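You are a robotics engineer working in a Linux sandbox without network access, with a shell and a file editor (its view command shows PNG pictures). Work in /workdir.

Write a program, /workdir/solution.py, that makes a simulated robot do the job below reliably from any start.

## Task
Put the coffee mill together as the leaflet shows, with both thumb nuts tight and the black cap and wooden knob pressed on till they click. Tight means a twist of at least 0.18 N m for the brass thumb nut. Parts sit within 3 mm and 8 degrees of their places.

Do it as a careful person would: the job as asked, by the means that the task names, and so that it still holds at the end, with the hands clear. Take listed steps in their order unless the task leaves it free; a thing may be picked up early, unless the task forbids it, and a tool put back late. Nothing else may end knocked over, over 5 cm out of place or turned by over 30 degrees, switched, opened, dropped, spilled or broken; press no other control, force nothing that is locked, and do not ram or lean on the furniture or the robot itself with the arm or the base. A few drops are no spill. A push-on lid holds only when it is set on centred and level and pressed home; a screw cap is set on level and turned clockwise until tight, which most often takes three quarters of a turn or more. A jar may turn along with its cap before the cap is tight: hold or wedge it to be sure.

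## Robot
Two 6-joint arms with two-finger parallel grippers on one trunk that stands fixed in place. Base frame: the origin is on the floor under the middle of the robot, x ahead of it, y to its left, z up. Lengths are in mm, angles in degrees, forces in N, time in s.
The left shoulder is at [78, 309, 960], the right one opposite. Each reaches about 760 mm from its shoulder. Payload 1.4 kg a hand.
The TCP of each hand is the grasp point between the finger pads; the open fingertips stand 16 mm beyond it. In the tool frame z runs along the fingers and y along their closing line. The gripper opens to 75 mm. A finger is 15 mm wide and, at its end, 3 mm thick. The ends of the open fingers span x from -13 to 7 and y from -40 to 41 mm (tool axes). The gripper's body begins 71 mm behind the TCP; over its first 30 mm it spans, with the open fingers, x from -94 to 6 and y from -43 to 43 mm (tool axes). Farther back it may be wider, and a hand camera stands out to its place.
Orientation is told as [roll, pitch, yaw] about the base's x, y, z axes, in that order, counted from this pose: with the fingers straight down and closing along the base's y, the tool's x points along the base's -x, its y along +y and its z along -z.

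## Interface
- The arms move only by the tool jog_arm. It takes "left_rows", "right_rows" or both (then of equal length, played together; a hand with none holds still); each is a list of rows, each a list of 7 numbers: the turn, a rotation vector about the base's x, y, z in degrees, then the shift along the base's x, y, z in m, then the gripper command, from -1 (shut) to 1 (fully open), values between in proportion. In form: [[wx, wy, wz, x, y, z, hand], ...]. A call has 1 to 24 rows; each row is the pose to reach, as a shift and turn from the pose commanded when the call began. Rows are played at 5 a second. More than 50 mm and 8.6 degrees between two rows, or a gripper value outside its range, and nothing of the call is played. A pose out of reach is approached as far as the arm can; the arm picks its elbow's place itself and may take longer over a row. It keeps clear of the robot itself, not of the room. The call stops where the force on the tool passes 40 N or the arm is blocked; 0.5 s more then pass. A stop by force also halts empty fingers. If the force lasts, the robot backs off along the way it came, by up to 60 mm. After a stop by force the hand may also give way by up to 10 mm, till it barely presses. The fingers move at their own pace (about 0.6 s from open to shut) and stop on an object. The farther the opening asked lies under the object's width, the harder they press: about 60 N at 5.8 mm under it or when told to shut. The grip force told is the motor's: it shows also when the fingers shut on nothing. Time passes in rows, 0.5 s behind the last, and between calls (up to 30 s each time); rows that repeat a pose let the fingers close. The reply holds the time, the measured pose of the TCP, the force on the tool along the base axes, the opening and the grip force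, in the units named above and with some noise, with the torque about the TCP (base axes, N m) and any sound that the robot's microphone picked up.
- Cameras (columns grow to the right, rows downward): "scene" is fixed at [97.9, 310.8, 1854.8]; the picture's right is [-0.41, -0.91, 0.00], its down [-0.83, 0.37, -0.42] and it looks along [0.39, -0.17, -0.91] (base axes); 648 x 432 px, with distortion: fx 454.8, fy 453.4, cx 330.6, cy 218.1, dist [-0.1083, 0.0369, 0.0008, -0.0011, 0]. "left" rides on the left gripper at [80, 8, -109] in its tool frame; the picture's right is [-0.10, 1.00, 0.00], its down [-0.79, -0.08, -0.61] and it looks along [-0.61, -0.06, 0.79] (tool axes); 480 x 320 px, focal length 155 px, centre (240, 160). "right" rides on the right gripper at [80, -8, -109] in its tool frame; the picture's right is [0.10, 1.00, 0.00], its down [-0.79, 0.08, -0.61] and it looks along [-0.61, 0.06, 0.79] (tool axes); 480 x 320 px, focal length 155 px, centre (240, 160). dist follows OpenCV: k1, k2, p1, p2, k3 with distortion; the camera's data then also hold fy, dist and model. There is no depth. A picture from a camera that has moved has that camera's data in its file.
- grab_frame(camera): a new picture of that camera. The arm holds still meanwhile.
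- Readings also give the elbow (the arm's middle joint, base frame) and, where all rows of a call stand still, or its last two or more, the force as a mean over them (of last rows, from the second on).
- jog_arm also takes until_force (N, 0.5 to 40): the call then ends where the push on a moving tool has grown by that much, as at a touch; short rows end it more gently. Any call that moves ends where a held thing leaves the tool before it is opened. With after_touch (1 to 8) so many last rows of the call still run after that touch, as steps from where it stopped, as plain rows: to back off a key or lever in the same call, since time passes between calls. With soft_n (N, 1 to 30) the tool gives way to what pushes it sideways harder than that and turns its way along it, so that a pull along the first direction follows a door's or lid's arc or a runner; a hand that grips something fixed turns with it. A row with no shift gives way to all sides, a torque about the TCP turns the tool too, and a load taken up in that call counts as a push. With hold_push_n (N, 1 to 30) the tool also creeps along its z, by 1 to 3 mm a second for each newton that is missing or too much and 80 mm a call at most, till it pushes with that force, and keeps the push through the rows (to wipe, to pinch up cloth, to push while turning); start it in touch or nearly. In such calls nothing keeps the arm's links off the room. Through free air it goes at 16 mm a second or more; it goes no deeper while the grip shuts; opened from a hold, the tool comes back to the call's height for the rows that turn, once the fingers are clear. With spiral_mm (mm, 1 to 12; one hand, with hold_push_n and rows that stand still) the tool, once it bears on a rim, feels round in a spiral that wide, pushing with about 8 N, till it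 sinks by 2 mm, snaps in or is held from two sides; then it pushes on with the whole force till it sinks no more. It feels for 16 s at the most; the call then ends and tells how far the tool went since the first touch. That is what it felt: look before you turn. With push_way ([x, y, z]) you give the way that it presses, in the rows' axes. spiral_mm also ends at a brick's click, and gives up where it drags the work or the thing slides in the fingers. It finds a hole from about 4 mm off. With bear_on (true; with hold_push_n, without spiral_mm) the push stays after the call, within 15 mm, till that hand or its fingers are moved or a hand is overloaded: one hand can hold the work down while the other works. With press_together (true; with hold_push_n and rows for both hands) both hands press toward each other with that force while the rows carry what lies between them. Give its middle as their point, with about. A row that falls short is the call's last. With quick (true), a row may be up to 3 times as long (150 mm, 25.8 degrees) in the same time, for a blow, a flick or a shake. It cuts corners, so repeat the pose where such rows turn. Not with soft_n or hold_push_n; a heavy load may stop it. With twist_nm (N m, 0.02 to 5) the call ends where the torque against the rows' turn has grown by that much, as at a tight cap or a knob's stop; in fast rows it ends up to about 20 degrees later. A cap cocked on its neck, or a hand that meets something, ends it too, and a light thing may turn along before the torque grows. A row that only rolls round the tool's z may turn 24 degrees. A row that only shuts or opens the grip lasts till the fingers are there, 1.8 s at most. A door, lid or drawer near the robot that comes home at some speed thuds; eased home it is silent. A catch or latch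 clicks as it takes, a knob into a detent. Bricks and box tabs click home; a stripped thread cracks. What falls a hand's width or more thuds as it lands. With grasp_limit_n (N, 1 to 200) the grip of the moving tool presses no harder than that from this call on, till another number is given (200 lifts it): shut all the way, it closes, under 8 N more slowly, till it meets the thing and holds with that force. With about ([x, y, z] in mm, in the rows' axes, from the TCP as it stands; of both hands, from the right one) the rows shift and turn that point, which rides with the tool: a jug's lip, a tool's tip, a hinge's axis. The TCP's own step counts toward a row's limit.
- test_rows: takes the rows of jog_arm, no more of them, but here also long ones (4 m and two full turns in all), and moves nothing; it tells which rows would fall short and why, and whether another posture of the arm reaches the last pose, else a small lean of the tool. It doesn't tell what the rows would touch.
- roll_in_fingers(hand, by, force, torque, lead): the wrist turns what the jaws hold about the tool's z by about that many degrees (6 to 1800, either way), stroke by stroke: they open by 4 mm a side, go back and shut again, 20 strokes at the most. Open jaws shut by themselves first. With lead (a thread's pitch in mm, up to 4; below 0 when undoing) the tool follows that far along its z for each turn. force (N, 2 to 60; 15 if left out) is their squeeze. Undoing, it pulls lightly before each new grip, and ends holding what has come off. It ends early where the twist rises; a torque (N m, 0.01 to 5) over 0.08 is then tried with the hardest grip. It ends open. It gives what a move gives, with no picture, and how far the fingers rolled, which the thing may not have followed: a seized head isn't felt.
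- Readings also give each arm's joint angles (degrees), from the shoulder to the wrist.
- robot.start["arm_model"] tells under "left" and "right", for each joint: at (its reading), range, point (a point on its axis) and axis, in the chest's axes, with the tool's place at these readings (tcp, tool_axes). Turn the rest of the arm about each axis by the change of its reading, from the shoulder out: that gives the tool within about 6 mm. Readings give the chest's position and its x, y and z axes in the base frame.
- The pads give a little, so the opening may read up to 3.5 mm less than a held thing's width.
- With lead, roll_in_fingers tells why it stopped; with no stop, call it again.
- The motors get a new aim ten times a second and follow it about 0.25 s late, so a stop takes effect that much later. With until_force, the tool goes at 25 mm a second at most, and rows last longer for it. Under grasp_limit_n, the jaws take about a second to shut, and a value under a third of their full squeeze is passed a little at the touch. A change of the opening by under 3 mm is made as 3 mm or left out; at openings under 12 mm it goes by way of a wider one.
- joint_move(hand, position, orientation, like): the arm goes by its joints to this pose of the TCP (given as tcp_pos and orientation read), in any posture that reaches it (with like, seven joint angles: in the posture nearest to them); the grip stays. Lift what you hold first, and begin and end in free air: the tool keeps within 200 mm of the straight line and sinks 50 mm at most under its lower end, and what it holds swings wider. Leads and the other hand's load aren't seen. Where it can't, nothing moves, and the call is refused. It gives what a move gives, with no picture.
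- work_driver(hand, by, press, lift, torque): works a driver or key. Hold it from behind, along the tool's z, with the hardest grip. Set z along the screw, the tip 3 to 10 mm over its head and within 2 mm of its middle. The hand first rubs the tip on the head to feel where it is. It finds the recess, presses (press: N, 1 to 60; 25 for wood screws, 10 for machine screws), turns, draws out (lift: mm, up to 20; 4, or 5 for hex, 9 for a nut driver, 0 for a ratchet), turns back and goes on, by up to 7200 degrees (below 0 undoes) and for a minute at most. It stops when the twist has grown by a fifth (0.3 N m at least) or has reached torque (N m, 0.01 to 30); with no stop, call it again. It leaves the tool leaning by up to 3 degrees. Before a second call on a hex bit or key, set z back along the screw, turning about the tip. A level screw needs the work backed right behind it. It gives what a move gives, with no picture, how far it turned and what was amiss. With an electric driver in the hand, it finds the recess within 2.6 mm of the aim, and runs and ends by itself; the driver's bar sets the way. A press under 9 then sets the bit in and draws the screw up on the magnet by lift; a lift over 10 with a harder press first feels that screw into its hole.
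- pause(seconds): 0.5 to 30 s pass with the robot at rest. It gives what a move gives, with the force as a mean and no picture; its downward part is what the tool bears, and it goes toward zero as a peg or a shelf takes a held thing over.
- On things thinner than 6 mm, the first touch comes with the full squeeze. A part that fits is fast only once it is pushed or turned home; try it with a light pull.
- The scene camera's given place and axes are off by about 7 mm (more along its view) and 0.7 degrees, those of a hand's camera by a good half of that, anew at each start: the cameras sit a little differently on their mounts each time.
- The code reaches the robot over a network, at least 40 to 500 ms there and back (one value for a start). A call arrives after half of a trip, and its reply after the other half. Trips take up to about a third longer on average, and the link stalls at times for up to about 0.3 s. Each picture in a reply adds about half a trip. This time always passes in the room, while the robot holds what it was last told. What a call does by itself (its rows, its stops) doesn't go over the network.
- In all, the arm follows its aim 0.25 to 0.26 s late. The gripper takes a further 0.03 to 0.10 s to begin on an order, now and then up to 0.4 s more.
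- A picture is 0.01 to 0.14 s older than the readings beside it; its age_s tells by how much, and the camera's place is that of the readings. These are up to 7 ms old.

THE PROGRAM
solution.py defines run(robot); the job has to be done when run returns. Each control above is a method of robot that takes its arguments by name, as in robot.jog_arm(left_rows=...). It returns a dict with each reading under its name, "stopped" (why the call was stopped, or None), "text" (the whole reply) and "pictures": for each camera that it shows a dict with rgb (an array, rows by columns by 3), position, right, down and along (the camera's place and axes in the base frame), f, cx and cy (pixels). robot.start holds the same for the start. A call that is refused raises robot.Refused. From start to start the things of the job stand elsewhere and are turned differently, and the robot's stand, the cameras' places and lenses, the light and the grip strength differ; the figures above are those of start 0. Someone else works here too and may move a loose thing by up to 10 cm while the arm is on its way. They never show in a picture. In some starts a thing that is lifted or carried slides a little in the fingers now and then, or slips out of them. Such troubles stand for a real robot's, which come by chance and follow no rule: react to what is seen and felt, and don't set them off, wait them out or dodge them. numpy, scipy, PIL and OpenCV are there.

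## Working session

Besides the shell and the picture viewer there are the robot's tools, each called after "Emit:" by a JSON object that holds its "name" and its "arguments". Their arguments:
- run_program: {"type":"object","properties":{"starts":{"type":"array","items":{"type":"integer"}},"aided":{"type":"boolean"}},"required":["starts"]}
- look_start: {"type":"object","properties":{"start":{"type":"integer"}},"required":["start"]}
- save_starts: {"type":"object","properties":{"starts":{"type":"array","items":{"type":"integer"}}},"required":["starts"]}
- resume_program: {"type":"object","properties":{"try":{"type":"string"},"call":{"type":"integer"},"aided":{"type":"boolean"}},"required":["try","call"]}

Start 0 reads:
t: 0.0
left_tcp_pos: [280.4, 437.3, 996.3]
left_orientation: [0.2, 0.4, 0.8]
left_wrist_force: [-0.6, -0.5, -0.8]
left_wrist_torque: [0.01, -0.01, 0.0]
left_gripper_width: 75.1
left_gripper_force: 0.1
left_joint angles: [-27.3, 6.0, 0.0, 94.7, 79.6, 90.4, -26.6]
left_elbow: [102.1, 322.0, 1222.9]
right_tcp_pos: [296.1, -147.8, 1026.1]
right_orientation: [0.5, 0.6, 0.6]
right_wrist_force: [0.3, -0.1, -0.9]
right_wrist_torque: [0.0, 0.02, -0.02]
right_gripper_width: 75.1
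right_gripper_force: 0.0
right_joint angles: [28.2, 11.4, 0.0, 81.5, 87.3, 89.3, 27.5]
right_elbow: [123.9, -265.9, 1218.9]
chest position: [-0.1, 0.1, 960.0]
chest axes: [[1.0, 0.0, 0.0], [0.0, 1.0, 0.0], [0.0, 0.0, 1.0]]
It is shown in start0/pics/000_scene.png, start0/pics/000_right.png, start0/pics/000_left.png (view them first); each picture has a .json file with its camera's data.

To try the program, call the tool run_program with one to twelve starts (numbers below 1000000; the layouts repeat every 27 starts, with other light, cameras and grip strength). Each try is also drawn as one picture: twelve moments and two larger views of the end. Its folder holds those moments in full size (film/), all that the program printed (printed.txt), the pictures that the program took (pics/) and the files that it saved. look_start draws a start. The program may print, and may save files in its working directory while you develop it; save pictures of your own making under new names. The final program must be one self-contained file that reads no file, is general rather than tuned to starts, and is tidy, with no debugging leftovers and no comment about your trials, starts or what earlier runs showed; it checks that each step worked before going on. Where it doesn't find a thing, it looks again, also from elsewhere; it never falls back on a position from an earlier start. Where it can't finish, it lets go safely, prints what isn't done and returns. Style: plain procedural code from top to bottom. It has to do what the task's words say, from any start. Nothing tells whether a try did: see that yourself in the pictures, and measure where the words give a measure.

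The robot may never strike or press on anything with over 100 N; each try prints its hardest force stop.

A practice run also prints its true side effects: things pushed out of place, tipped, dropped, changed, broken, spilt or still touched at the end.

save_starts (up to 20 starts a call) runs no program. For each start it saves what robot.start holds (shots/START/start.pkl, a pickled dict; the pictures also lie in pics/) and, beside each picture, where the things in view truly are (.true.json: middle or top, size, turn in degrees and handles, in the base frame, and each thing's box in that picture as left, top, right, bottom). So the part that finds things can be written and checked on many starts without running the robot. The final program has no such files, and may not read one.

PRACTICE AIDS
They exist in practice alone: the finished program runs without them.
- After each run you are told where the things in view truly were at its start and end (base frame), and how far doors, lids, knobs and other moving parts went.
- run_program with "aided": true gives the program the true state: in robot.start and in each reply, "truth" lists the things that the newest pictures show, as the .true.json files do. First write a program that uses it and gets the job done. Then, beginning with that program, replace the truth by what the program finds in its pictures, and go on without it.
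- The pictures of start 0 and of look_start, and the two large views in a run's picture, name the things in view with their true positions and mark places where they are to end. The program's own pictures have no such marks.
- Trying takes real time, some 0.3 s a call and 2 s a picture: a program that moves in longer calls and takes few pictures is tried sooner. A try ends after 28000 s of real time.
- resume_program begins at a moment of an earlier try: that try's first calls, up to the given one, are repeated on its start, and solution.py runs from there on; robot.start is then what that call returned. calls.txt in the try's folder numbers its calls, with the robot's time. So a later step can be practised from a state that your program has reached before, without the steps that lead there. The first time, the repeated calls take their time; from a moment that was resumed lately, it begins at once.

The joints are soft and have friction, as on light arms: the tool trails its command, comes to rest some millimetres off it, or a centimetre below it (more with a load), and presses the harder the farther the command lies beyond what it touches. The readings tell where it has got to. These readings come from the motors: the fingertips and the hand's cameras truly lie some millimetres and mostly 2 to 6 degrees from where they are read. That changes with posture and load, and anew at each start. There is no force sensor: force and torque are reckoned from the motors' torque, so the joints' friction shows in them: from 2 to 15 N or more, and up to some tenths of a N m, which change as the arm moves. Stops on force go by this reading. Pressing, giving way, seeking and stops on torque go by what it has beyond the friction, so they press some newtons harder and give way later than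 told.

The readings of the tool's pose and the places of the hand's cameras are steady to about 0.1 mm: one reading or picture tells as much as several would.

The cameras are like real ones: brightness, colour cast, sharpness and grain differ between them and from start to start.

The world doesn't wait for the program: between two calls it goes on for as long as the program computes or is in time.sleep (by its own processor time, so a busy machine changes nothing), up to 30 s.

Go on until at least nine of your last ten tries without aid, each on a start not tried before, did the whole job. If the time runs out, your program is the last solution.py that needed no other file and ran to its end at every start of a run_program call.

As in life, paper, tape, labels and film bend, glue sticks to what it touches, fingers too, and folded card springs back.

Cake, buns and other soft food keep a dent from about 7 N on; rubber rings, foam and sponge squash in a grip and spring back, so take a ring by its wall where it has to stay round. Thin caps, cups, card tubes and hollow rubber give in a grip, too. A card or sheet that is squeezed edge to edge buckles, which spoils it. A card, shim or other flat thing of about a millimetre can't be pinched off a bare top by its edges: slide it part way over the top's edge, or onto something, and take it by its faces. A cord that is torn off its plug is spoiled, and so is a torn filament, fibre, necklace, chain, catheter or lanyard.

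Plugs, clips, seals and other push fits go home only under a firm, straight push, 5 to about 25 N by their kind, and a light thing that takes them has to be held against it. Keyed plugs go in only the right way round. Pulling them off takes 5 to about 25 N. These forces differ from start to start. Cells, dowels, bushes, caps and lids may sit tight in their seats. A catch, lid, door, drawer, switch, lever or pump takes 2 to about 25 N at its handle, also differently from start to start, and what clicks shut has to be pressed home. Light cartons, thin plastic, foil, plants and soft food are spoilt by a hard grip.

```bash
cd /workdir && ls -laR . | head -50 && cat start0/pics/*.json && nproc && free -g && python3 -c "import numpy, scipy, cv2; print(numpy.__version__, scipy.__version__, cv2.__version__)"
```

```text
.:
total 16
drwxr-xr-x  4 agent agent 4096 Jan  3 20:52 .
drwxr-xr-x 22 root  root  4096 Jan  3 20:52 ..
drwxr-xr-x  2 agent agent 4096 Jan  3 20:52 pics
drwxr-xr-x  3 agent agent 4096 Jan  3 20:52 start0

./pics:
total 8
drwxr-xr-x 2 agent agent 4096 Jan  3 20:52 .
drwxr-xr-x 4 agent agent 4096 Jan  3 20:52 ..

./start0:
total 12
drwxr-xr-x 3 agent agent 4096 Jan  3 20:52 .
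drwxr-xr-x 4 agent agent 4096 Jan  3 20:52 ..
drwxr-xr-x 2 agent agent 4096 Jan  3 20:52 pics

./start0/pics:
total 808
drwxr-xr-x 2 agent agent   4096 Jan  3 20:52 .
drwxr-xr-x 3 agent agent   4096 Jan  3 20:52 ..
-rw-r--r-- 1 agent agent    196 Jan  1  1970 000_left.json
-rw-r--r-- 1 agent agent 220196 Jan  1  1970 000_left.png
-rw-r--r-- 1 agent agent    196 Jan  1  1970 000_right.json
-rw-r--r-- 1 agent agent 215138 Jan  1  1970 000_right.png
-rw-r--r-- 1 agent agent    275 Jan  1  1970 000_scene.json
-rw-r--r-- 1 agent agent 364903 Jan  1  1970 000_scene.png
{"position": [199.2, 443.7, 1105.4], "right": [0.0832, 0.9966, 0.0032], "down": [0.7926, -0.0681, 0.606], "along": [0.6041, -0.0479, -0.7955], "f": 154.9, "cx": 240.0, "cy": 160.0, "age_s": 0.101}{"position": [217.7, -156.9, 1135.8], "right": [-0.1089, 0.994, 0.0104], "down": [0.7919, 0.0804, 0.6053], "along": [0.6009, 0.0742, -0.7959], "f": 154.9, "cx": 240.0, "cy": 160.0, "age_s": 0.101}{"position": [97.9, 310.8, 1854.8], "right": [-0.4117, -0.9113, 0.0], "down": [-0.8252, 0.3728, -0.4242], "along": [0.3866, -0.1747, -0.9056], "f": 454.8, "cx": 330.6, "cy": 218.1, "fy": 453.4, "dist": [-0.1083, 0.0369, 0.0008, -0.0011, 0], "model": "radial", "age_s": 0.098}2
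               total        used        free      shared  buff/cache   available
Mem:               3           0           3           0           0           3
Swap:              0           0           0
2.3.5 1.16.1 4.12.0
```

View /workdir/start0/pics/000_scene.png

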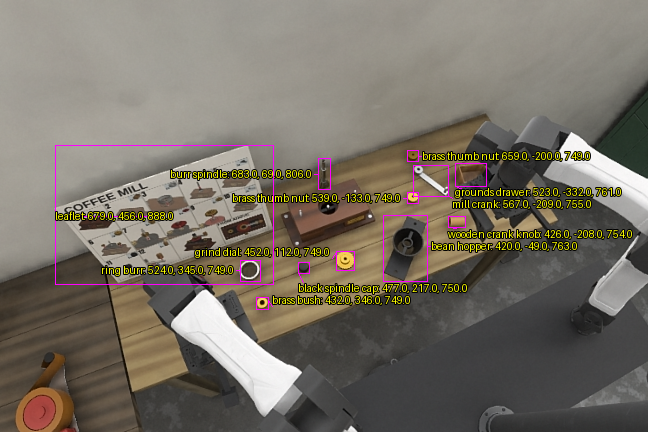

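View /workdir/start0/pics/000_right.png

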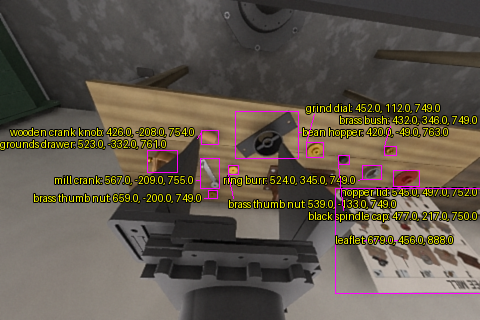

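View /workdir/start0/pics/000_left.png

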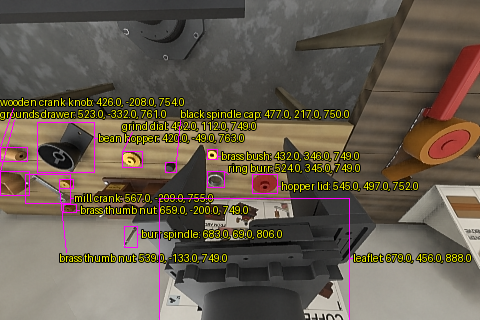

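Emit:
{"name": "save_starts", "arguments": {"starts": [0,1,2,3,4,5,6,7,8,9,10,11,12,13]}}

```text
shots/0: start.pkl, pics/000_scene.true.json, pics/000_right.true.json, pics/000_left.true.json
shots/1: start.pkl, pics/000_scene.true.json, pics/000_right.true.json, pics/000_left.true.json
shots/2: start.pkl, pics/000_scene.true.json, pics/000_right.true.json, pics/000_left.true.json
shots/3: start.pkl, pics/000_scene.true.json, pics/000_right.true.json, pics/000_left.true.json
shots/4: start.pkl, pics/000_scene.true.json, pics/000_right.true.json, pics/000_left.true.json
shots/5: start.pkl, pics/000_scene.true.json, pics/000_right.true.json, pics/000_left.true.json
shots/6: start.pkl, pics/000_scene.true.json, pics/000_right.true.json, pics/000_left.true.json
shots/7: start.pkl, pics/000_scene.true.json, pics/000_right.true.json, pics/000_left.true.json
shots/8: start.pkl, pics/000_scene.true.json, pics/000_right.true.json, pics/000_left.true.json
shots/9: start.pkl, pics/000_scene.true.json, pics/000_right.true.json, pics/000_left.true.json
shots/10: start.pkl, pics/000_scene.true.json, pics/000_right.true.json, pics/000_left.true.json
shots/11: start.pkl, pics/000_scene.true.json, pics/000_right.true.json, pics/000_left.true.json
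shots/12: start.pkl, pics/000_scene.true.json, pics/000_right.true.json, pics/000_left.true.json
shots/13: start.pkl, pics/000_scene.true.json, pics/000_right.true.json, pics/000_left.true.json
```

```bash
cd /workdir && ls shots/0 shots/0/pics && cat shots/0/pics/000_scene.true.json && python3 -c "
import pickle
d=pickle.load(open('shots/0/start.pkl','rb'))
for k,v in d.items():
    if k=='pictures':
        for c,p in v.items(): print(c,{a:(b.shape if a=='rgb' else b) for a,b in p.items()})
    else: print(k,':',v)
"
```

```text
shots/0:
pics
start.pkl

shots/0/pics:
000_left.json
000_left.png
000_left.true.json
000_right.json
000_right.png
000_right.true.json
000_scene.json
000_scene.png
000_scene.true.json
{"time_s": 0.0, "things": [{"name": "grounds drawer", "centre": [523.0, -332.0, 761.0], "size": [56.0, 106.0, 42.0], "yaw": -16.0, "tilt": 0, "foot_top_z": [740.0, 781.0], "box": [455, 163, 486, 186]}, {"name": "ring burr", "centre": [524.0, 345.0, 749.0], "size": [50.0, 50.0, 18.0], "yaw": 86.0, "tilt": 0, "foot_top_z": [740.0, 757.0], "box": [240, 260, 260, 281]}, {"name": "burr spindle", "centre": [683.0, 69.0, 806.0], "size": [32.0, 32.0, 132.0], "yaw": -53.0, "tilt": 0, "foot_top_z": [740.0, 872.0], "box": [318, 158, 330, 189]}, {"name": "bean hopper", "centre": [420.0, -49.0, 763.0], "size": [176.0, 80.0, 46.0], "yaw": -48.0, "tilt": 0, "foot_top_z": [740.0, 786.0], "handles": [[391.0, -74.0, 780.0]], "box": [383, 215, 427, 281]}, {"name": "brass bush", "centre": [432.0, 346.0, 749.0], "size": [27.0, 27.0, 18.0], "yaw": 161.0, "tilt": 0, "foot_top_z": [740.0, 758.0], "box": [256, 297, 268, 309]}, {"name": "hopper lid", "centre": [545.0, 497.0, 752.0], "size": [80.0, 80.0, 23.0], "yaw": 77.0, "tilt": 0, "foot_top_z": [740.0, 763.0], "handles": [[545.0, 497.0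, 757.0]]}, {"name": "grind dial", "centre": [452.0, 112.0, 749.0], "size": [48.0, 48.0, 18.0], "yaw": 45.0, "tilt": 0, "foot_top_z": [740.0, 758.0], "box": [336, 251, 354, 270]}, {"name": "mill crank", "centre": [567.0, -209.0, 755.0], "size": [116.0, 26.0, 30.0], "yaw": -157.0, "tilt": 0, "foot_top_z": [740.0, 770.0], "box": [413, 165, 448, 196]}, {"name": "brass thumb nut", "centre": [659.0, -200.0, 749.0], "size": [30.0, 30.0, 18.0], "yaw": 104.0, "tilt": 0, "foot_top_z": [740.0, 758.0], "box": [407, 150, 418, 161]}, {"name": "brass thumb nut", "centre": [539.0, -133.0, 749.0], "size": [30.0, 30.0, 18.0], "yaw": 80.0, "tilt": 0, "foot_top_z": [740.0, 758.0], "box": [407, 192, 418, 203]}, {"name": "black spindle cap", "centre": [477.0, 217.0, 750.0], "size": [26.0, 26.0, 20.0], "yaw": -174.0, "tilt": 0, "foot_top_z": [740.0, 760.0], "box": [298, 262, 309, 273]}, {"name": "wooden crank knob", "centre": [426.0, -208.0, 754.0], "size": [28.0, 28.0, 40.0], "yaw": 67.0, "tilt": 90, "foot_top_z": [740.0, 768.0], "box": [448, 216, 465, 227]}, {"name": "leaflet", "centre": [679.0, 456.0, 888.0], "size": [420.0, 115.0, 296.0], "yaw": -93.0, "tilt": 0, "foot_top_z": [740.0, 1036.0], "box": [55, 145, 273, 284]}]}stopped : None
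text : t: 0.0
left_tcp_pos: [280.4, 437.3, 996.3]
left_orientation: [0.2, 0.4, 0.8]
left_wrist_force: [-0.6, -0.5, -0.8]
left_wrist_torque: [0.01, -0.01, 0.0]
left_gripper_width: 75.1
left_gripper_force: 0.1
left_joint angles: [-27.3, 6.0, 0.0, 94.7, 79.6, 90.4, -26.6]
left_elbow: [102.1, 322.0, 1222.9]
right_tcp_pos: [296.1, -147.8, 1026.1]
right_orientation: [0.5, 0.6, 0.6]
right_wrist_force: [0.3, -0.1, -0.9]
right_wrist_torque: [0.0, 0.02, -0.02]
right_gripper_width: 75.1
right_gripper_force: 0.0
right_joint angles: [28.2, 11.4, 0.0, 81.5, 87.3, 89.3, 27.5]
right_elbow: [123.9, -265.9, 1218.9]
chest position: [-0.1, 0.1, 960.0]
chest axes: [[1.0, 0.0, 0.0], [0.0, 1.0, 0.0], [0.0, 0.0, 1.0]]
t : 0.0
left_tcp_pos : [280.4, 437.3, 996.3]
left_orientation : [0.2, 0.4, 0.8]
left_wrist_force : [-0.6, -0.5, -0.8]
left_wrist_torque : [0.01, -0.01, 0.0]
left_gripper_width : 75.1
left_gripper_force : 0.1
left_joint angles : [-27.3, 6.0, 0.0, 94.7, 79.6, 90.4, -26.6]
left_elbow : [102.1, 322.0, 1222.9]
right_tcp_pos : [296.1, -147.8, 1026.1]
right_orientation : [0.5, 0.6, 0.6]
right_wrist_force : [0.3, -0.1, -0.9]
right_wrist_torque : [0.0, 0.02, -0.02]
right_gripper_width : 75.1
right_gripper_force : 0.0
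right_joint angles : [28.2, 11.4, 0.0, 81.5, 87.3, 89.3, 27.5]
right_elbow : [123.9, -265.9, 1218.9]
chest position : [-0.1, 0.1, 960.0]
chest axes : [[1.0, 0.0, 0.0], [0.0, 1.0, 0.0], [0.0, 0.0, 1.0]]
scene {'position': array([  97.9,  310.8, 1854.8]), 'right': array([-0.4117, -0.9113,  0.    ]), 'down': array([-0.8252,  0.3728, -0.4242]), 'along': array([ 0.3866, -0.1747, -0.9056]), 'f': 454.8, 'cx': 330.6, 'cy': 218.1, 'fy': 453.4, 'dist': array([-0.1083,  0.0369,  0.0008, -0.0011,  0.    ]), 'model': 'radial', 'age_s': 0.098, 'rgb': (432, 648, 3)}
right {'position': array([ 217.7, -156.9, 1135.8]), 'right': array([-0.1089,  0.994 ,  0.0104]), 'down': array([0.7919, 0.0804, 0.6053]), 'along': array([ 0.6009,  0.0742, -0.7959]), 'f': 154.9, 'cx': 240.0, 'cy': 160.0, 'age_s': 0.101, 'rgb': (320, 480, 3)}
left {'position': array([ 199.2,  443.7, 1105.4]), 'right': array([0.0832, 0.9966, 0.0032]), 'down': array([ 0.7926, -0.0681,  0.606 ]), 'along': array([ 0.6041, -0.0479, -0.7955]), 'f': 154.9, 'cx': 240.0, 'cy': 160.0, 'age_s': 0.101, 'rgb': (320, 480, 3)}
arm_model : {'left': {'at': [-27.34, 5.98, 0.0, 94.72, 79.58, 90.4, -26.56], 'range': [[-148.0, 173.0], [-88.0, 118.0], [0.0, 0.0], [2.0, 175.0], [-88.0, 88.0], [2.0, 178.0], [-118.0, 118.0]], 'point': [[60.0, 300.0, -40.9], [77.8, 309.2, 0.0], [77.8, 309.2, 0.0], [102.2, 321.8, 262.6], [326.0, 437.5, 276.0], [360.7, 455.5, 201.8], [325.4, 437.5, 166.7]], 'axis': [[0.0, 0.0, -1.0], [-0.4592, 0.8883, 0.0], [0.0, 0.0, 0.0], [-0.4592, 0.8883, 0.0], [-0.4592, 0.8883, 0.0], [0.8883, 0.4592, -0.0049], [0.0075, -0.004, 1.0]], 'slides': [False, False, False, False, False, False, False], 'tcp': [280.4, 437.4, 36.1], 'tool_axes': [[-0.9999, -0.0136, 0.0075], [-0.0135, 0.9999, 0.0041], [-0.0075, 0.004, -1.0]]}, 'right': {'at':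 [28.19, 11.43, 0.0, 81.53, 87.28, 89.28, 27.54], 'range': [[-148.0, 173.0], [-88.0, 118.0], [0.0, 0.0], [2.0, 175.0], [-88.0, 88.0], [2.0, 178.0], [-118.0, 118.0]], 'point': [[60.0, -300.0, -40.9], [77.6, -290.5, 0.0], [77.6, -290.5, 0.0], [123.7, -265.8, 258.8], [342.1, -148.8, 306.0], [376.7, -130.3, 231.9], [341.5, -148.6, 196.7]], 'axis': [[0.0, 0.0, 1.0], [-0.4724, 0.8814, 0.0], [0.0, 0.0, 0.0], [-0.4724, 0.8814, 0.0], [-0.4724, 0.8814, 0.0], [-0.8814, -0.4724, 0.0042], [-0.0097, 0.0091, -0.9999]], 'slides': [False, False, False, False, False, False, False], 'tcp': [296.2, -147.9, 66.2], 'tool_axes': [[-0.9999, -0.0113, 0.0096], [-0.0112, 0.9999, 0.0093], [-0.0097, 0.0091, -0.9999]]}}
```

Emit:
{"name": "save_starts", "arguments": {"starts": [14,15,16,17,18,19,20,21,22,23,24,25,26]}}

```text
shots/14: start.pkl, pics/000_scene.true.json, pics/000_right.true.json, pics/000_left.true.json
shots/15: start.pkl, pics/000_scene.true.json, pics/000_right.true.json, pics/000_left.true.json
shots/16: start.pkl, pics/000_scene.true.json, pics/000_right.true.json, pics/000_left.true.json
shots/17: start.pkl, pics/000_scene.true.json, pics/000_right.true.json, pics/000_left.true.json
shots/18: start.pkl, pics/000_scene.true.json, pics/000_right.true.json, pics/000_left.true.json
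shots/19: start.pkl, pics/000_scene.true.json, pics/000_right.true.json, pics/000_left.true.json
shots/20: start.pkl, pics/000_scene.true.json, pics/000_right.true.json, pics/000_left.true.json
shots/21: start.pkl, pics/000_scene.true.json, pics/000_right.true.json, pics/000_left.true.json
shots/22: start.pkl, pics/000_scene.true.json, pics/000_right.true.json, pics/000_left.true.json
shots/23: start.pkl, pics/000_scene.true.json, pics/000_right.true.json, pics/000_left.true.json
shots/24: start.pkl, pics/000_scene.true.json, pics/000_right.true.json, pics/000_left.true.json
shots/25: start.pkl, pics/000_scene.true.json, pics/000_right.true.json, pics/000_left.true.json
shots/26: start.pkl, pics/000_scene.true.json, pics/000_right.true.json, pics/000_left.true.json
```

```bash
cd /workdir && mkdir -p v && python3 -c "
from PIL import Image
im=Image.open('shots/0/pics/000_scene.png')
im.crop((40,120,520,340)).resize((1920,880),Image.LANCZOS).save('v/a.png')
ims=[Image.open(f'shots/{i}/pics/000_scene.png') for i in range(1,10)]
W=Image.new('RGB',(648*3,432*3))
for i,m in enumerate(ims): W.paste(m,(648*(i%3),432*(i//3)))
W.save('v/b.png')
"
```

```text
(no output)
```

View /workdir/v/a.png

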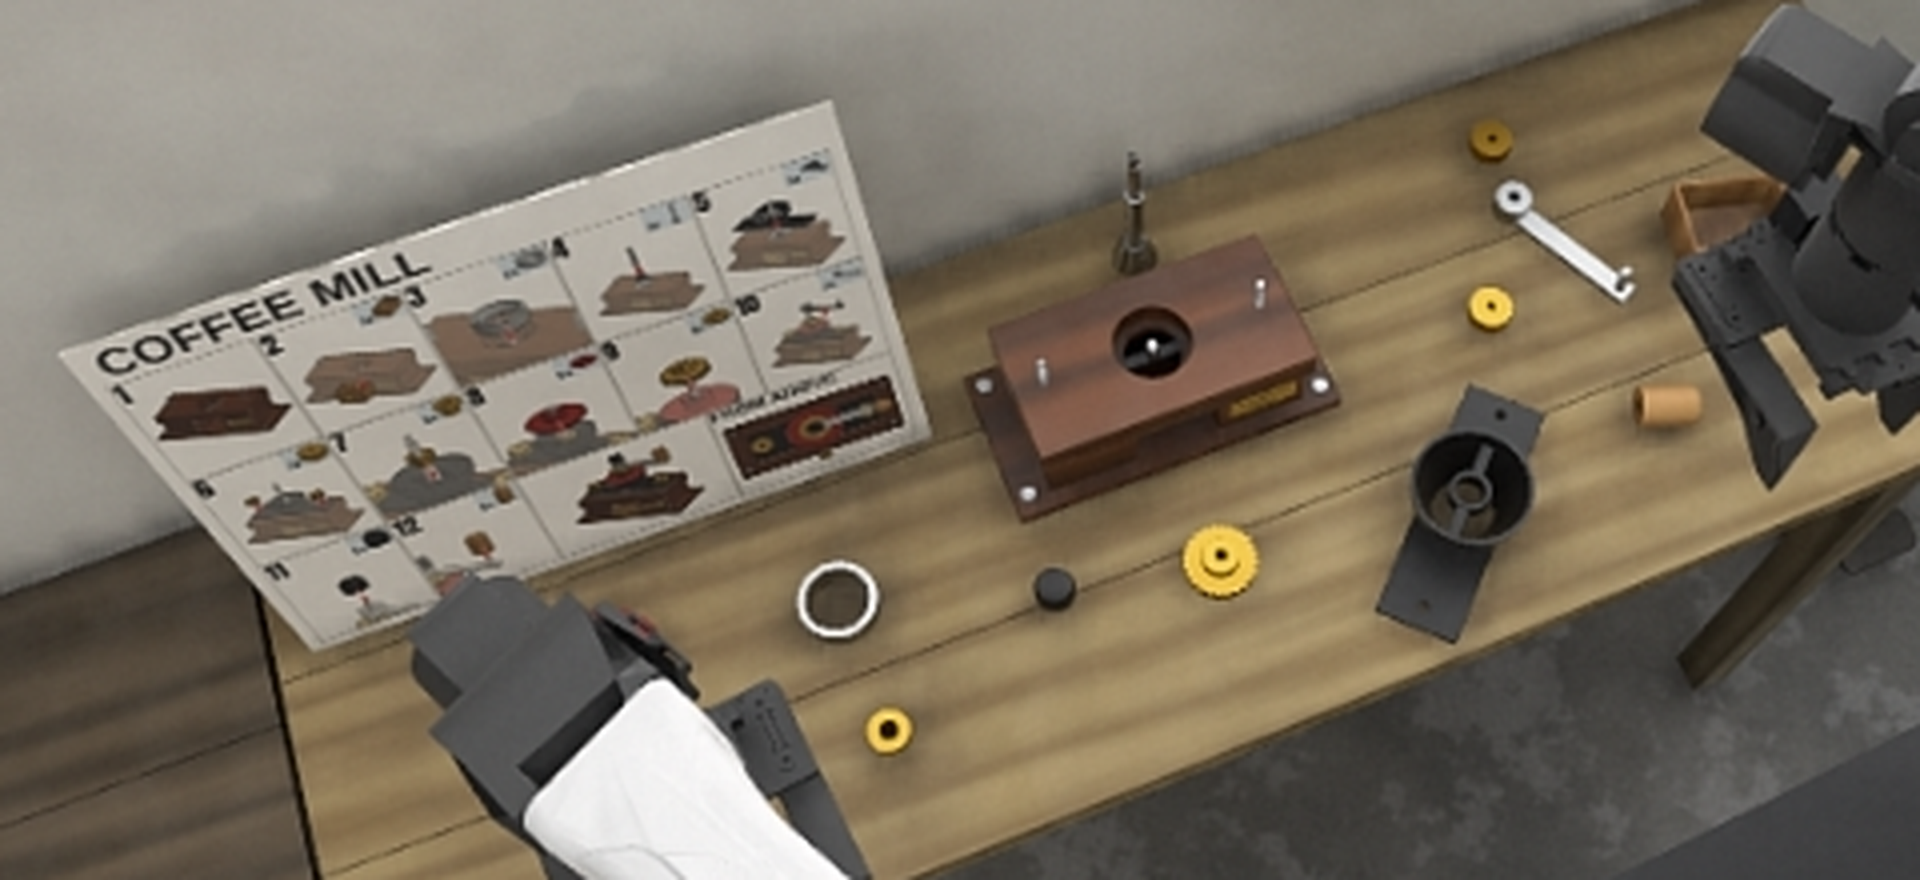

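View /workdir/v/b.png

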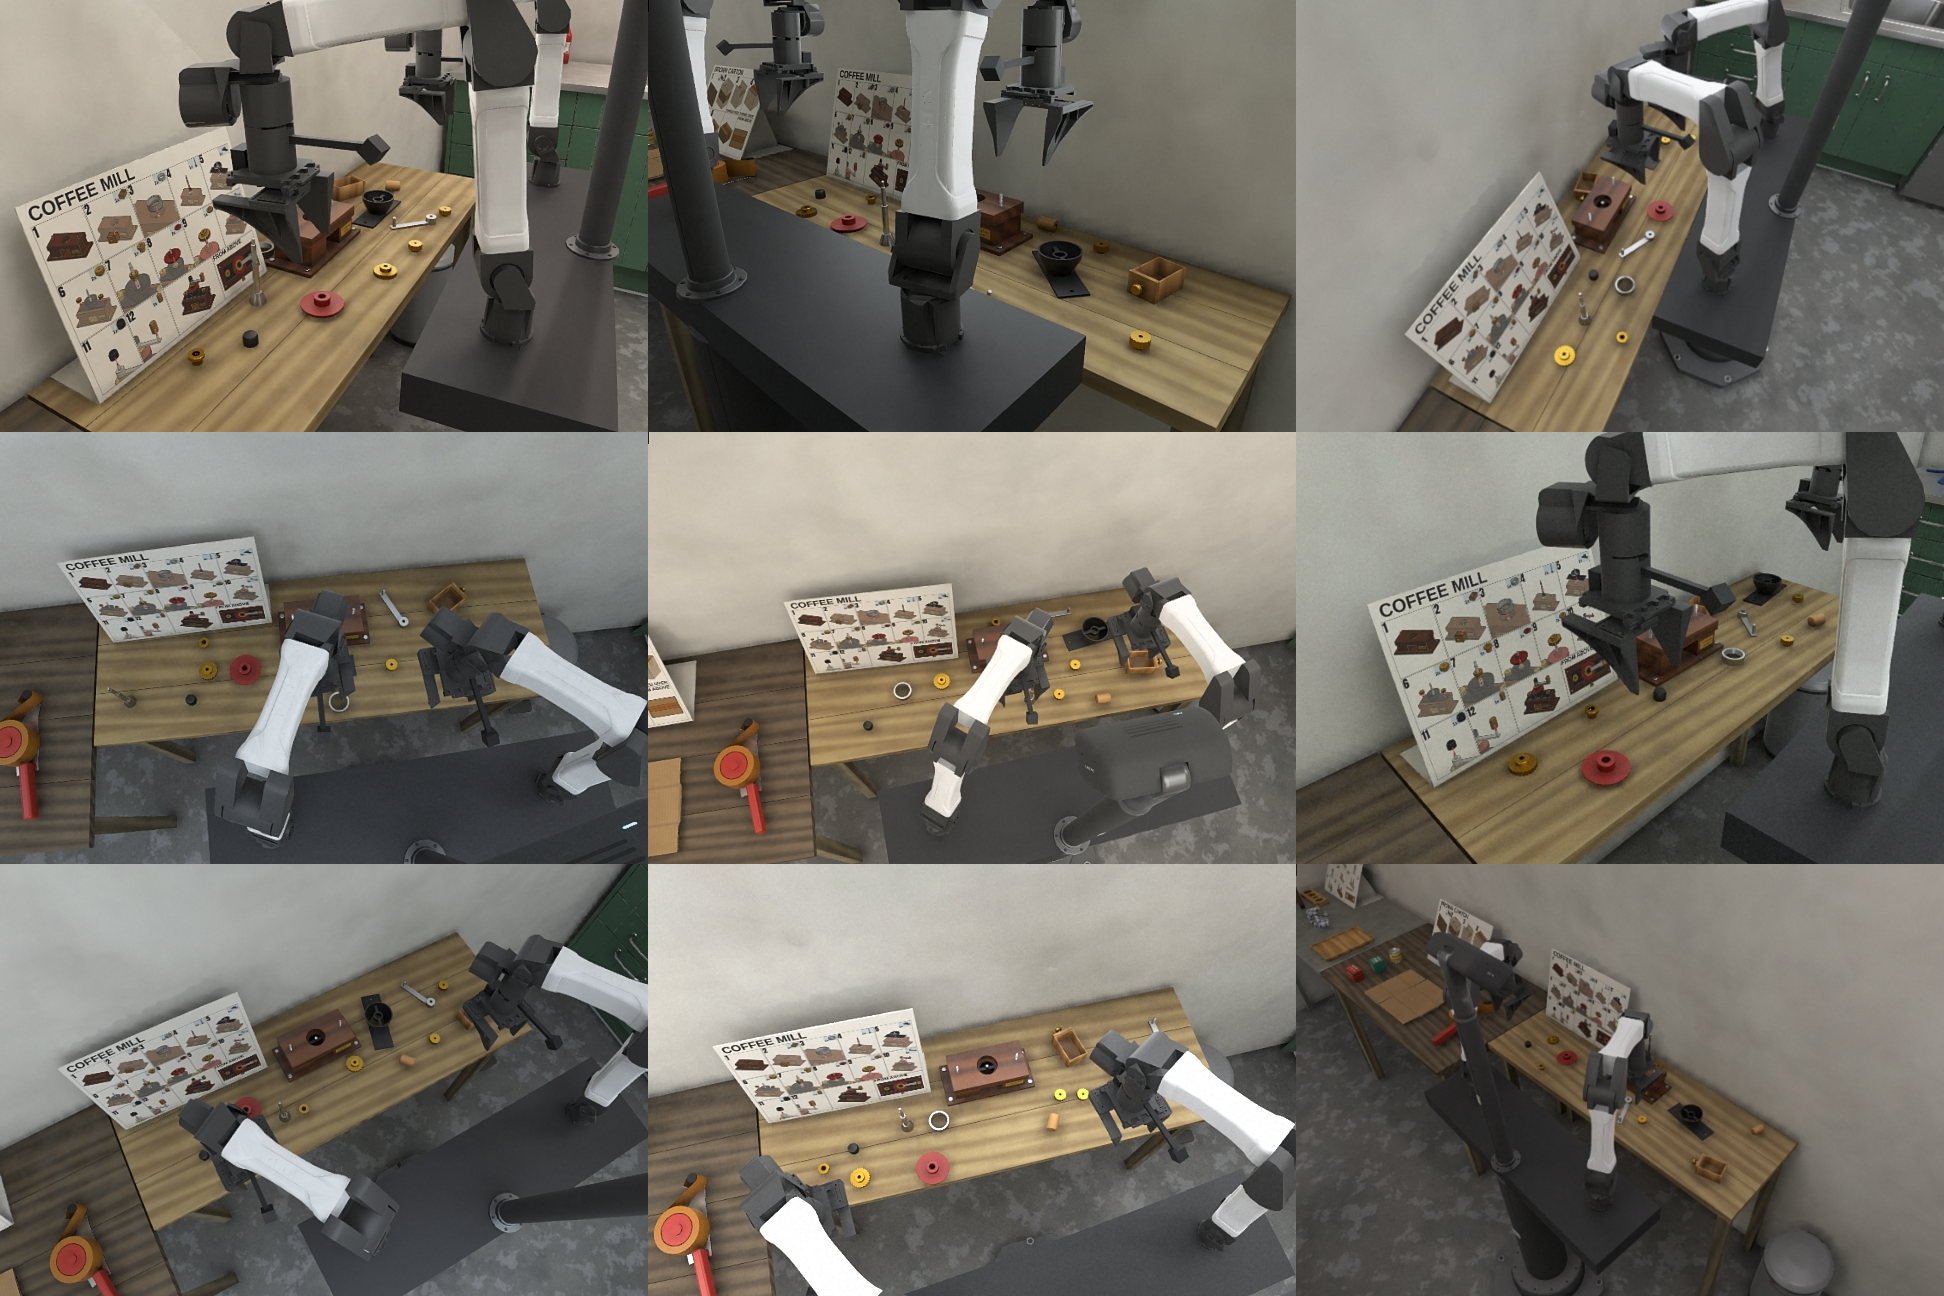

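```bash
cd /workdir && cat > lay.py <<'E'
import json,pickle,numpy as np,cv2
def things(i):
    T={}
    for c in ['scene','left','right']:
        for t in json.load(open(f'shots/{i}/pics/000_{c}.true.json'))['things']:
            T[(t['name'],tuple(t['centre']))]=t
    return list(T.values())
if __name__=='__main__':
    by={}
    for i in range(27):
        for t in things(i): by.setdefault(t['name'],[]).append((i,t))
    for n,l in by.items():
        c=np.array([t['centre'] for i,t in l])
        print(n,len(l),c.min(0),c.max(0),{tuple(t['size']) for i,t in l},{t['tilt'] for i,t in l},{tuple(t['foot_top_z']) for i,t in l})
    for i in range(27):
        d=pickle.load(open(f'shots/{i}/start.pkl','rb'))
        p=d['pictures']
        print(i,p['scene']['position'].round(),p['scene']['rgb'].shape[:2],p['scene']['f'],p['left']['f'],p['right']['f'],d['left_tcp_pos'],d['right_tcp_pos'],d['chest position'],[ (t['centre'],t['yaw']) for t in things(i) if t['name']=='leaflet'])
E
python3 lay.py
```

```text
grounds drawer 27 [ 374. -481.  761.] [655.  76. 761.] {(56.0, 106.0, 42.0)} {0} {(740.0, 781.0)}
ring burr 26 [273. -98. 749.] [658. 554. 749.] {(50.0, 50.0, 18.0)} {0} {(740.0, 757.0)}
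burr spindle 26 [309. -13. 806.] [683. 636. 806.] {(32.0, 32.0, 132.0)} {0} {(740.0, 872.0)}
bean hopper 27 [ 335. -430.  763.] [642. 153. 763.] {(176.0, 80.0, 46.0)} {0} {(740.0, 786.0)}
brass bush 26 [221.  -4. 749.] [603. 607. 749.] {(27.0, 27.0, 18.0)} {0} {(740.0, 758.0)}
hopper lid 27 [282. -25. 752.] [545. 686. 752.] {(80.0, 80.0, 23.0)} {0} {(740.0, 763.0)}
grind dial 27 [248.  39. 749.] [515. 618. 749.] {(48.0, 48.0, 18.0)} {0} {(740.0, 758.0)}
mill crank 27 [ 297. -465.  755.] [659. 201. 755.] {(116.0, 26.0, 30.0)} {0} {(740.0, 770.0)}
brass thumb nut 54 [ 279. -473.  749.] [659. 105. 749.] {(30.0, 30.0, 18.0)} {0} {(740.0, 758.0)}
black spindle cap 27 [304.  43. 750.] [527. 615. 750.] {(26.0, 26.0, 20.0)} {0} {(740.0, 760.0)}
wooden crank knob 27 [ 285. -485.  754.] [663.  71. 754.] {(28.0, 28.0, 40.0)} {90} {(740.0, 768.0)}
leaflet 20 [478. 333. 888.] [694. 564. 888.] {(420.0, 115.0, 296.0)} {0} {(740.0, 1036.0)}
red tape gun 2 [254. 764. 769.] [260. 792. 769.] {(307.0, 125.0, 58.0)} {0} {(740.0, 798.0)}
0 [  98.  311. 1855.] (432, 648) 454.8 154.9 154.9 [280.4, 437.3, 996.3] [296.1, -147.8, 1026.1] [-0.1, 0.1, 960.0] [([679.0, 456.0, 888.0], -93.0)]
1 [  39.  908. 1285.] (432, 648) 530.6 154.9 154.9 [296.4, 402.7, 998.6] [292.2, -268.8, 999.3] [0.1, 0.2, 960.0] [([610.0, 339.0, 888.0], -94.0)]
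2 [-290. -663. 1196.] (432, 648) 531.8 154.9 154.9 [298.1, 398.1, 998.8] [317.3, -232.7, 1000.0] [-0.0, 0.0, 960.0] [([591.0, 380.0, 888.0], -92.0)]
3 [  56.  806. 1642.] (432, 648) 398.6 154.9 154.9 [292.8, 159.7, 1000.0] [261.3, -69.5, 1000.5] [-0.1, -0.1, 960.1] [([478.0, 509.0, 888.0], -90.0)]
4 [  78.  184. 1882.] (432, 648) 470.6 154.9 154.9 [287.9, 167.2, 999.8] [254.5, -93.6, 999.4] [0.0, -0.1, 960.1] []
5 [-118.  237. 2161.] (432, 648) 531.8 154.9 154.9 [268.3, 52.0, 1001.6] [303.7, -250.6, 999.5] [-0.1, 0.0, 960.0] []
6 [ -34.  823. 1327.] (432, 648) 519.6 154.9 154.9 [289.7, 414.4, 997.4] [322.9, -226.1, 999.6] [0.1, 0.0, 959.9] [([631.0, 383.0, 888.0], -91.0)]
7 [ 112.  373. 1880.] (432, 648) 436.2 154.9 154.9 [272.4, 447.7, 996.9] [291.9, -157.1, 999.8] [0.0, 0.0, 960.2] [([652.0, 527.0, 888.0], -93.0)]
8 [ 142.  205. 1910.] (432, 648) 496.2 154.9 154.9 [280.1, 434.8, 997.6] [290.0, -164.4, 1000.3] [-0.1, -0.1, 960.0] [([694.0, 367.0, 888.0], -97.0)]
9 [-449. -924. 2142.] (432, 648) 531.8 154.9 154.9 [279.7, 437.6, 997.5] [301.8, -152.0, 1006.4] [-0.1, -0.0, 960.0] [([629.0, 384.0, 888.0], -87.0)]
10 [  61.  807. 1568.] (432, 648) 424.1 154.9 154.9 [260.4, 77.7, 1000.7] [297.8, -145.5, 999.7] [-0.1, 0.0, 959.9] []
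11 [ 193.  892. 1495.] (432, 648) 442.0 154.9 154.9 [278.2, 182.8, 1022.9] [263.7, -57.3, 1000.7] [0.1, -0.0, 960.1] [([617.0, 429.0, 888.0], -94.0)]
12 [-360.  900. 1579.] (432, 648) 531.8 154.9 154.9 [298.3, 401.4, 998.4] [326.8, -221.0, 999.9] [0.1, 0.0, 960.1] [([596.0, 333.0, 888.0], -91.0)]
13 [-752.  955. 1932.] (432, 648) 531.8 154.9 154.9 [307.7, 135.5, 999.7] [282.3, -177.7, 999.1] [0.0, 0.1, 960.1] [([554.0, 464.0, 888.0], -84.0)]
14 [  34. 1018. 1269.] (432, 648) 465.7 154.9 154.9 [323.6, 225.3, 1000.1] [298.4, -399.7, 995.4] [0.1, -0.1, 960.0] [([582.0, 472.0, 888.0], -91.0)]
15 [-116.   80. 2200.] (432, 648) 531.8 154.9 154.9 [326.7, 223.8, 1000.7] [264.9, -55.4, 999.9] [0.1, 0.1, 959.9] [([559.0, 562.0, 888.0], -84.0)]
16 [ -26.  302. 2224.] (432, 648) 531.8 154.9 154.9 [289.3, 425.3, 998.1] [283.1, -174.7, 999.8] [-0.2, 0.1, 960.0] [([652.0, 439.0, 888.0], -96.0)]
17 [-453. -663. 2157.] (432, 648) 531.8 154.9 154.9 [278.7, 442.1, 1021.9] [284.0, -174.3, 999.3] [-0.2, -0.0, 959.9] [([607.0, 491.0, 888.0], -89.0)]
18 [  23. 1080. 1827.] (432, 648) 531.8 154.9 154.9 [291.7, 158.8, 1000.4] [287.0, -419.2, 996.0] [-0.0, -0.0, 960.1] []
19 [  20.  -59. 1914.] (432, 648) 470.4 154.9 154.9 [233.5, 493.9, 999.3] [288.1, -427.4, 1019.3] [-0.1, -0.0, 959.9] [([584.0, 564.0, 888.0], -84.0)]
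20 [  79.  -60. 1920.] (432, 648) 477.9 154.9 154.9 [272.6, 450.3, 995.8] [250.5, -472.5, 998.4] [-0.0, 0.2, 959.8] [([635.0, 476.0, 888.0], -86.0)]
21 [  38.   99. 1876.] (432, 648) 531.8 154.9 154.9 [274.4, 447.2, 997.3] [303.1, -133.7, 999.8] [-0.2, 0.0, 960.0] [([664.0, 470.0, 888.0], -92.0)]
22 [  92.  213. 1862.] (432, 648) 453.0 154.9 154.9 [295.3, 155.6, 1001.7] [303.2, -138.7, 999.7] [0.2, 0.0, 959.9] [([584.0, 436.0, 888.0], -87.0)]
23 [ -14.  747. 1450.] (432, 648) 503.6 154.9 154.9 [269.4, 39.5, 1002.2] [286.9, -167.1, 999.7] [0.1, -0.0, 960.0] []
24 [ -88. 1074. 1894.] (432, 648) 498.3 154.9 154.9 [308.9, 131.4, 1000.7] [271.9, -445.9, 996.1] [-0.2, 0.1, 960.1] []
25 [   5.  264. 1924.] (432, 648) 417.4 154.9 154.9 [310.0, 124.5, 1000.1] [259.7, -87.4, 999.4] [-0.1, -0.1, 960.0] []
26 [-454. 1212. 1888.] (432, 648) 531.8 154.9 154.9 [305.6, 303.9, 996.8] [236.6, -313.0, 999.7] [-0.0, -0.0, 959.9] [([585.0, 337.0, 888.0], -99.0)]
```

Emit:
{"name": "look_start", "arguments": {"start": 8}}

```text
t: 0.0
left_tcp_pos: [280.1, 434.8, 997.6]
left_orientation: [0.3, 0.8, 0.6]
left_wrist_force: [-0.7, 0.1, 0.1]
left_wrist_torque: [-0.04, -0.01, 0.0]
left_gripper_width: 75.0
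left_gripper_force: 0.1
left_joint angles: [-26.8, 5.9, 0.0, 94.5, 80.1, 90.6, -26.2]
left_elbow: [102.0, 320.9, 1223.1]
right_tcp_pos: [290.0, -164.4, 1000.3]
right_orientation: [-0.2, -0.2, 0.6]
right_wrist_force: [0.8, 0.1, 0.2]
right_wrist_torque: [0.02, -0.02, 0.0]
right_gripper_width: 75.0
right_gripper_force: 0.1
right_joint angles: [26.6, 7.5, 0.0, 92.0, 80.5, 90.3, 25.9]
right_elbow: [108.0, -276.1, 1222.0]
chest position: [-0.1, -0.1, 960.0]
chest axes: [[1.0, -0.0005, 0.0], [0.0005, 1.0, 0.0], [0.0, 0.0, 1.0]]
pictures: runs/003_start8/pics/000_scene.png, runs/003_start8/pics/000_right.png, runs/003_start8/pics/000_left.png
```

View /workdir/runs/003_start8/pics/000_scene.png

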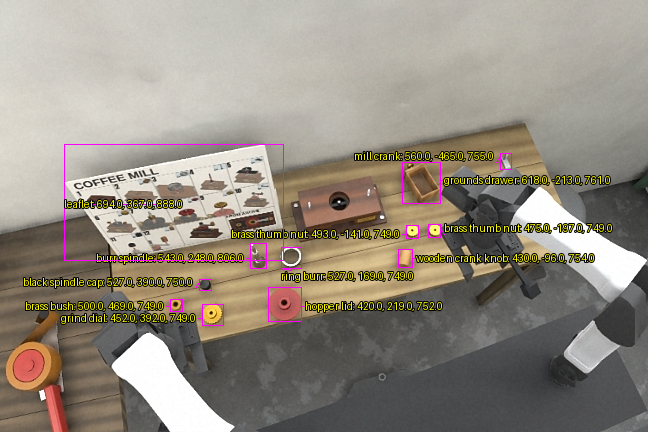

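```bash
cd /workdir && cat > v/laydraw.py <<'E'
import sys; sys.path.insert(0,'.')
from lay import *
S=0.27
tiles=[]
for i in range(27):
    im=np.full((int(640*S),int(1400*S),3),255,np.uint8)
    def P(x,y): return (int((800-y)*S),int((800-x)*S))
    for t in things(i):
        c=t['centre'];s=t['size'];a=np.radians(t['yaw'])
        if t['tilt']==90: s=[40,28]
        R=np.array([[np.cos(a),-np.sin(a)],[np.sin(a),np.cos(a)]])
        if s[0]==s[1]: cv2.circle(im,P(*c[:2]),int(s[0]/2*S),(0,0,255) if 'spindle' in t['name'] and 'cap' not in t['name'] else (0,0,0),1)
        else:
            pts=[P(*(np.array(c[:2])+R@np.array([u*s[0]/2,v*s[1]/2]))) for u,v in [(1,1),(1,-1),(-1,-1),(-1,1)]]
            cv2.polylines(im,[np.array(pts)],True,(0,0,0),1)
        cv2.putText(im,t['name'].split()[-1][:3],P(*c[:2]),0,0.35,(255,0,0))
    cv2.putText(im,str(i),(3,165),0,0.5,(0,128,0)); cv2.line(im,P(160,0),P(800,0),(200,200,200)); im[0]=0; im[:,0]=0
    tiles.append(im)
tiles+= [tiles[0]*0]*1
cv2.imwrite('v/a.png',np.vstack([np.hstack(tiles[r*4:r*4+4]) for r in range(7)]))
E
python3 v/laydraw.py
```

```text
(no output)
```

View /workdir/v/a.png

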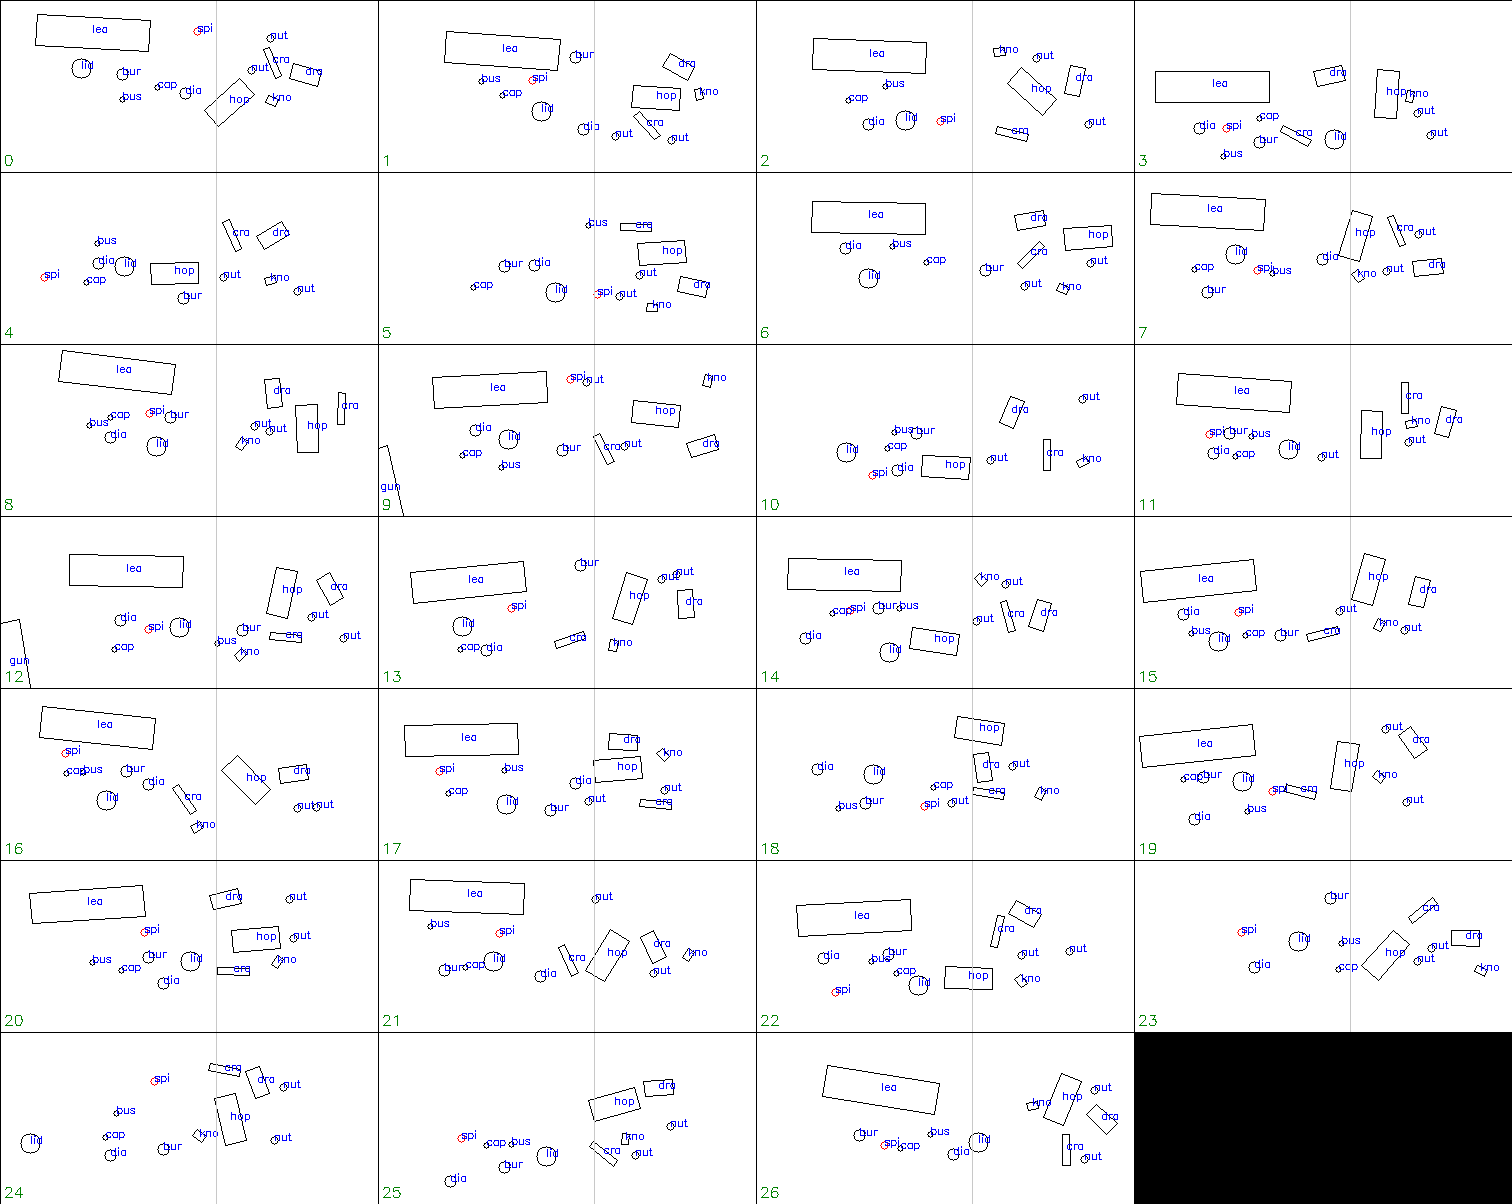

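```bash
cd /workdir && cat > solution.py <<'E'
import numpy as np, pickle, time
from scipy.spatial.transform import Rotation as Rot
R0=np.diag([-1.,1,-1])
def rpy(o): return Rot.from_euler('xyz',o,degrees=True).as_matrix()@R0
def run(robot):
    st={'r':robot.start}
    log=[]
    def pose(h): r=st['r']; return np.array(r[h+'_tcp_pos']),rpy(r[h+'_orientation'])
    def go(h,p,R,g=1):
        p0,Ra=pose(h)
        w=Rot.from_matrix(R@Ra.T).as_rotvec(degrees=True); d=np.array(p)-p0
        n=int(max(np.linalg.norm(w)/7,np.linalg.norm(d)/35))+1
        rows=[list(w*k/n)+list(d*k/n/1000)+[g] for k in range(1,n+1)]
        t=time.time()
        st['r']=robot.jog_arm(**{h+'_rows':rows})
        print('go',np.round(p),pose(h)[0],st['r'][h+'_orientation'],st['r']['stopped'],list(st['r'].get('pictures',{})),round(time.time()-t,2),st['r']['t'])
    def pic(c):
        t=time.time()
        r=robot.grab_frame(camera=c); log.append((st['r'],r)); print('pic',time.time()-t, list(r))
        return r
    go('left',[420,456,950],rpy([0,-60,0]))
    print(st['r']['text'])
    r=pic('left'); print(r['text'])
    for y in (600,530,456,380,310):
        for z in (1020,940,860):
            x=622+(z-740)*0.25-45+(y-456)*0.05
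            go('left',[x,y,z],rpy([0,-55,0])); pic('left')
    pickle.dump(log,open('log.pkl','wb'))
E
```

```text
(no output)
```

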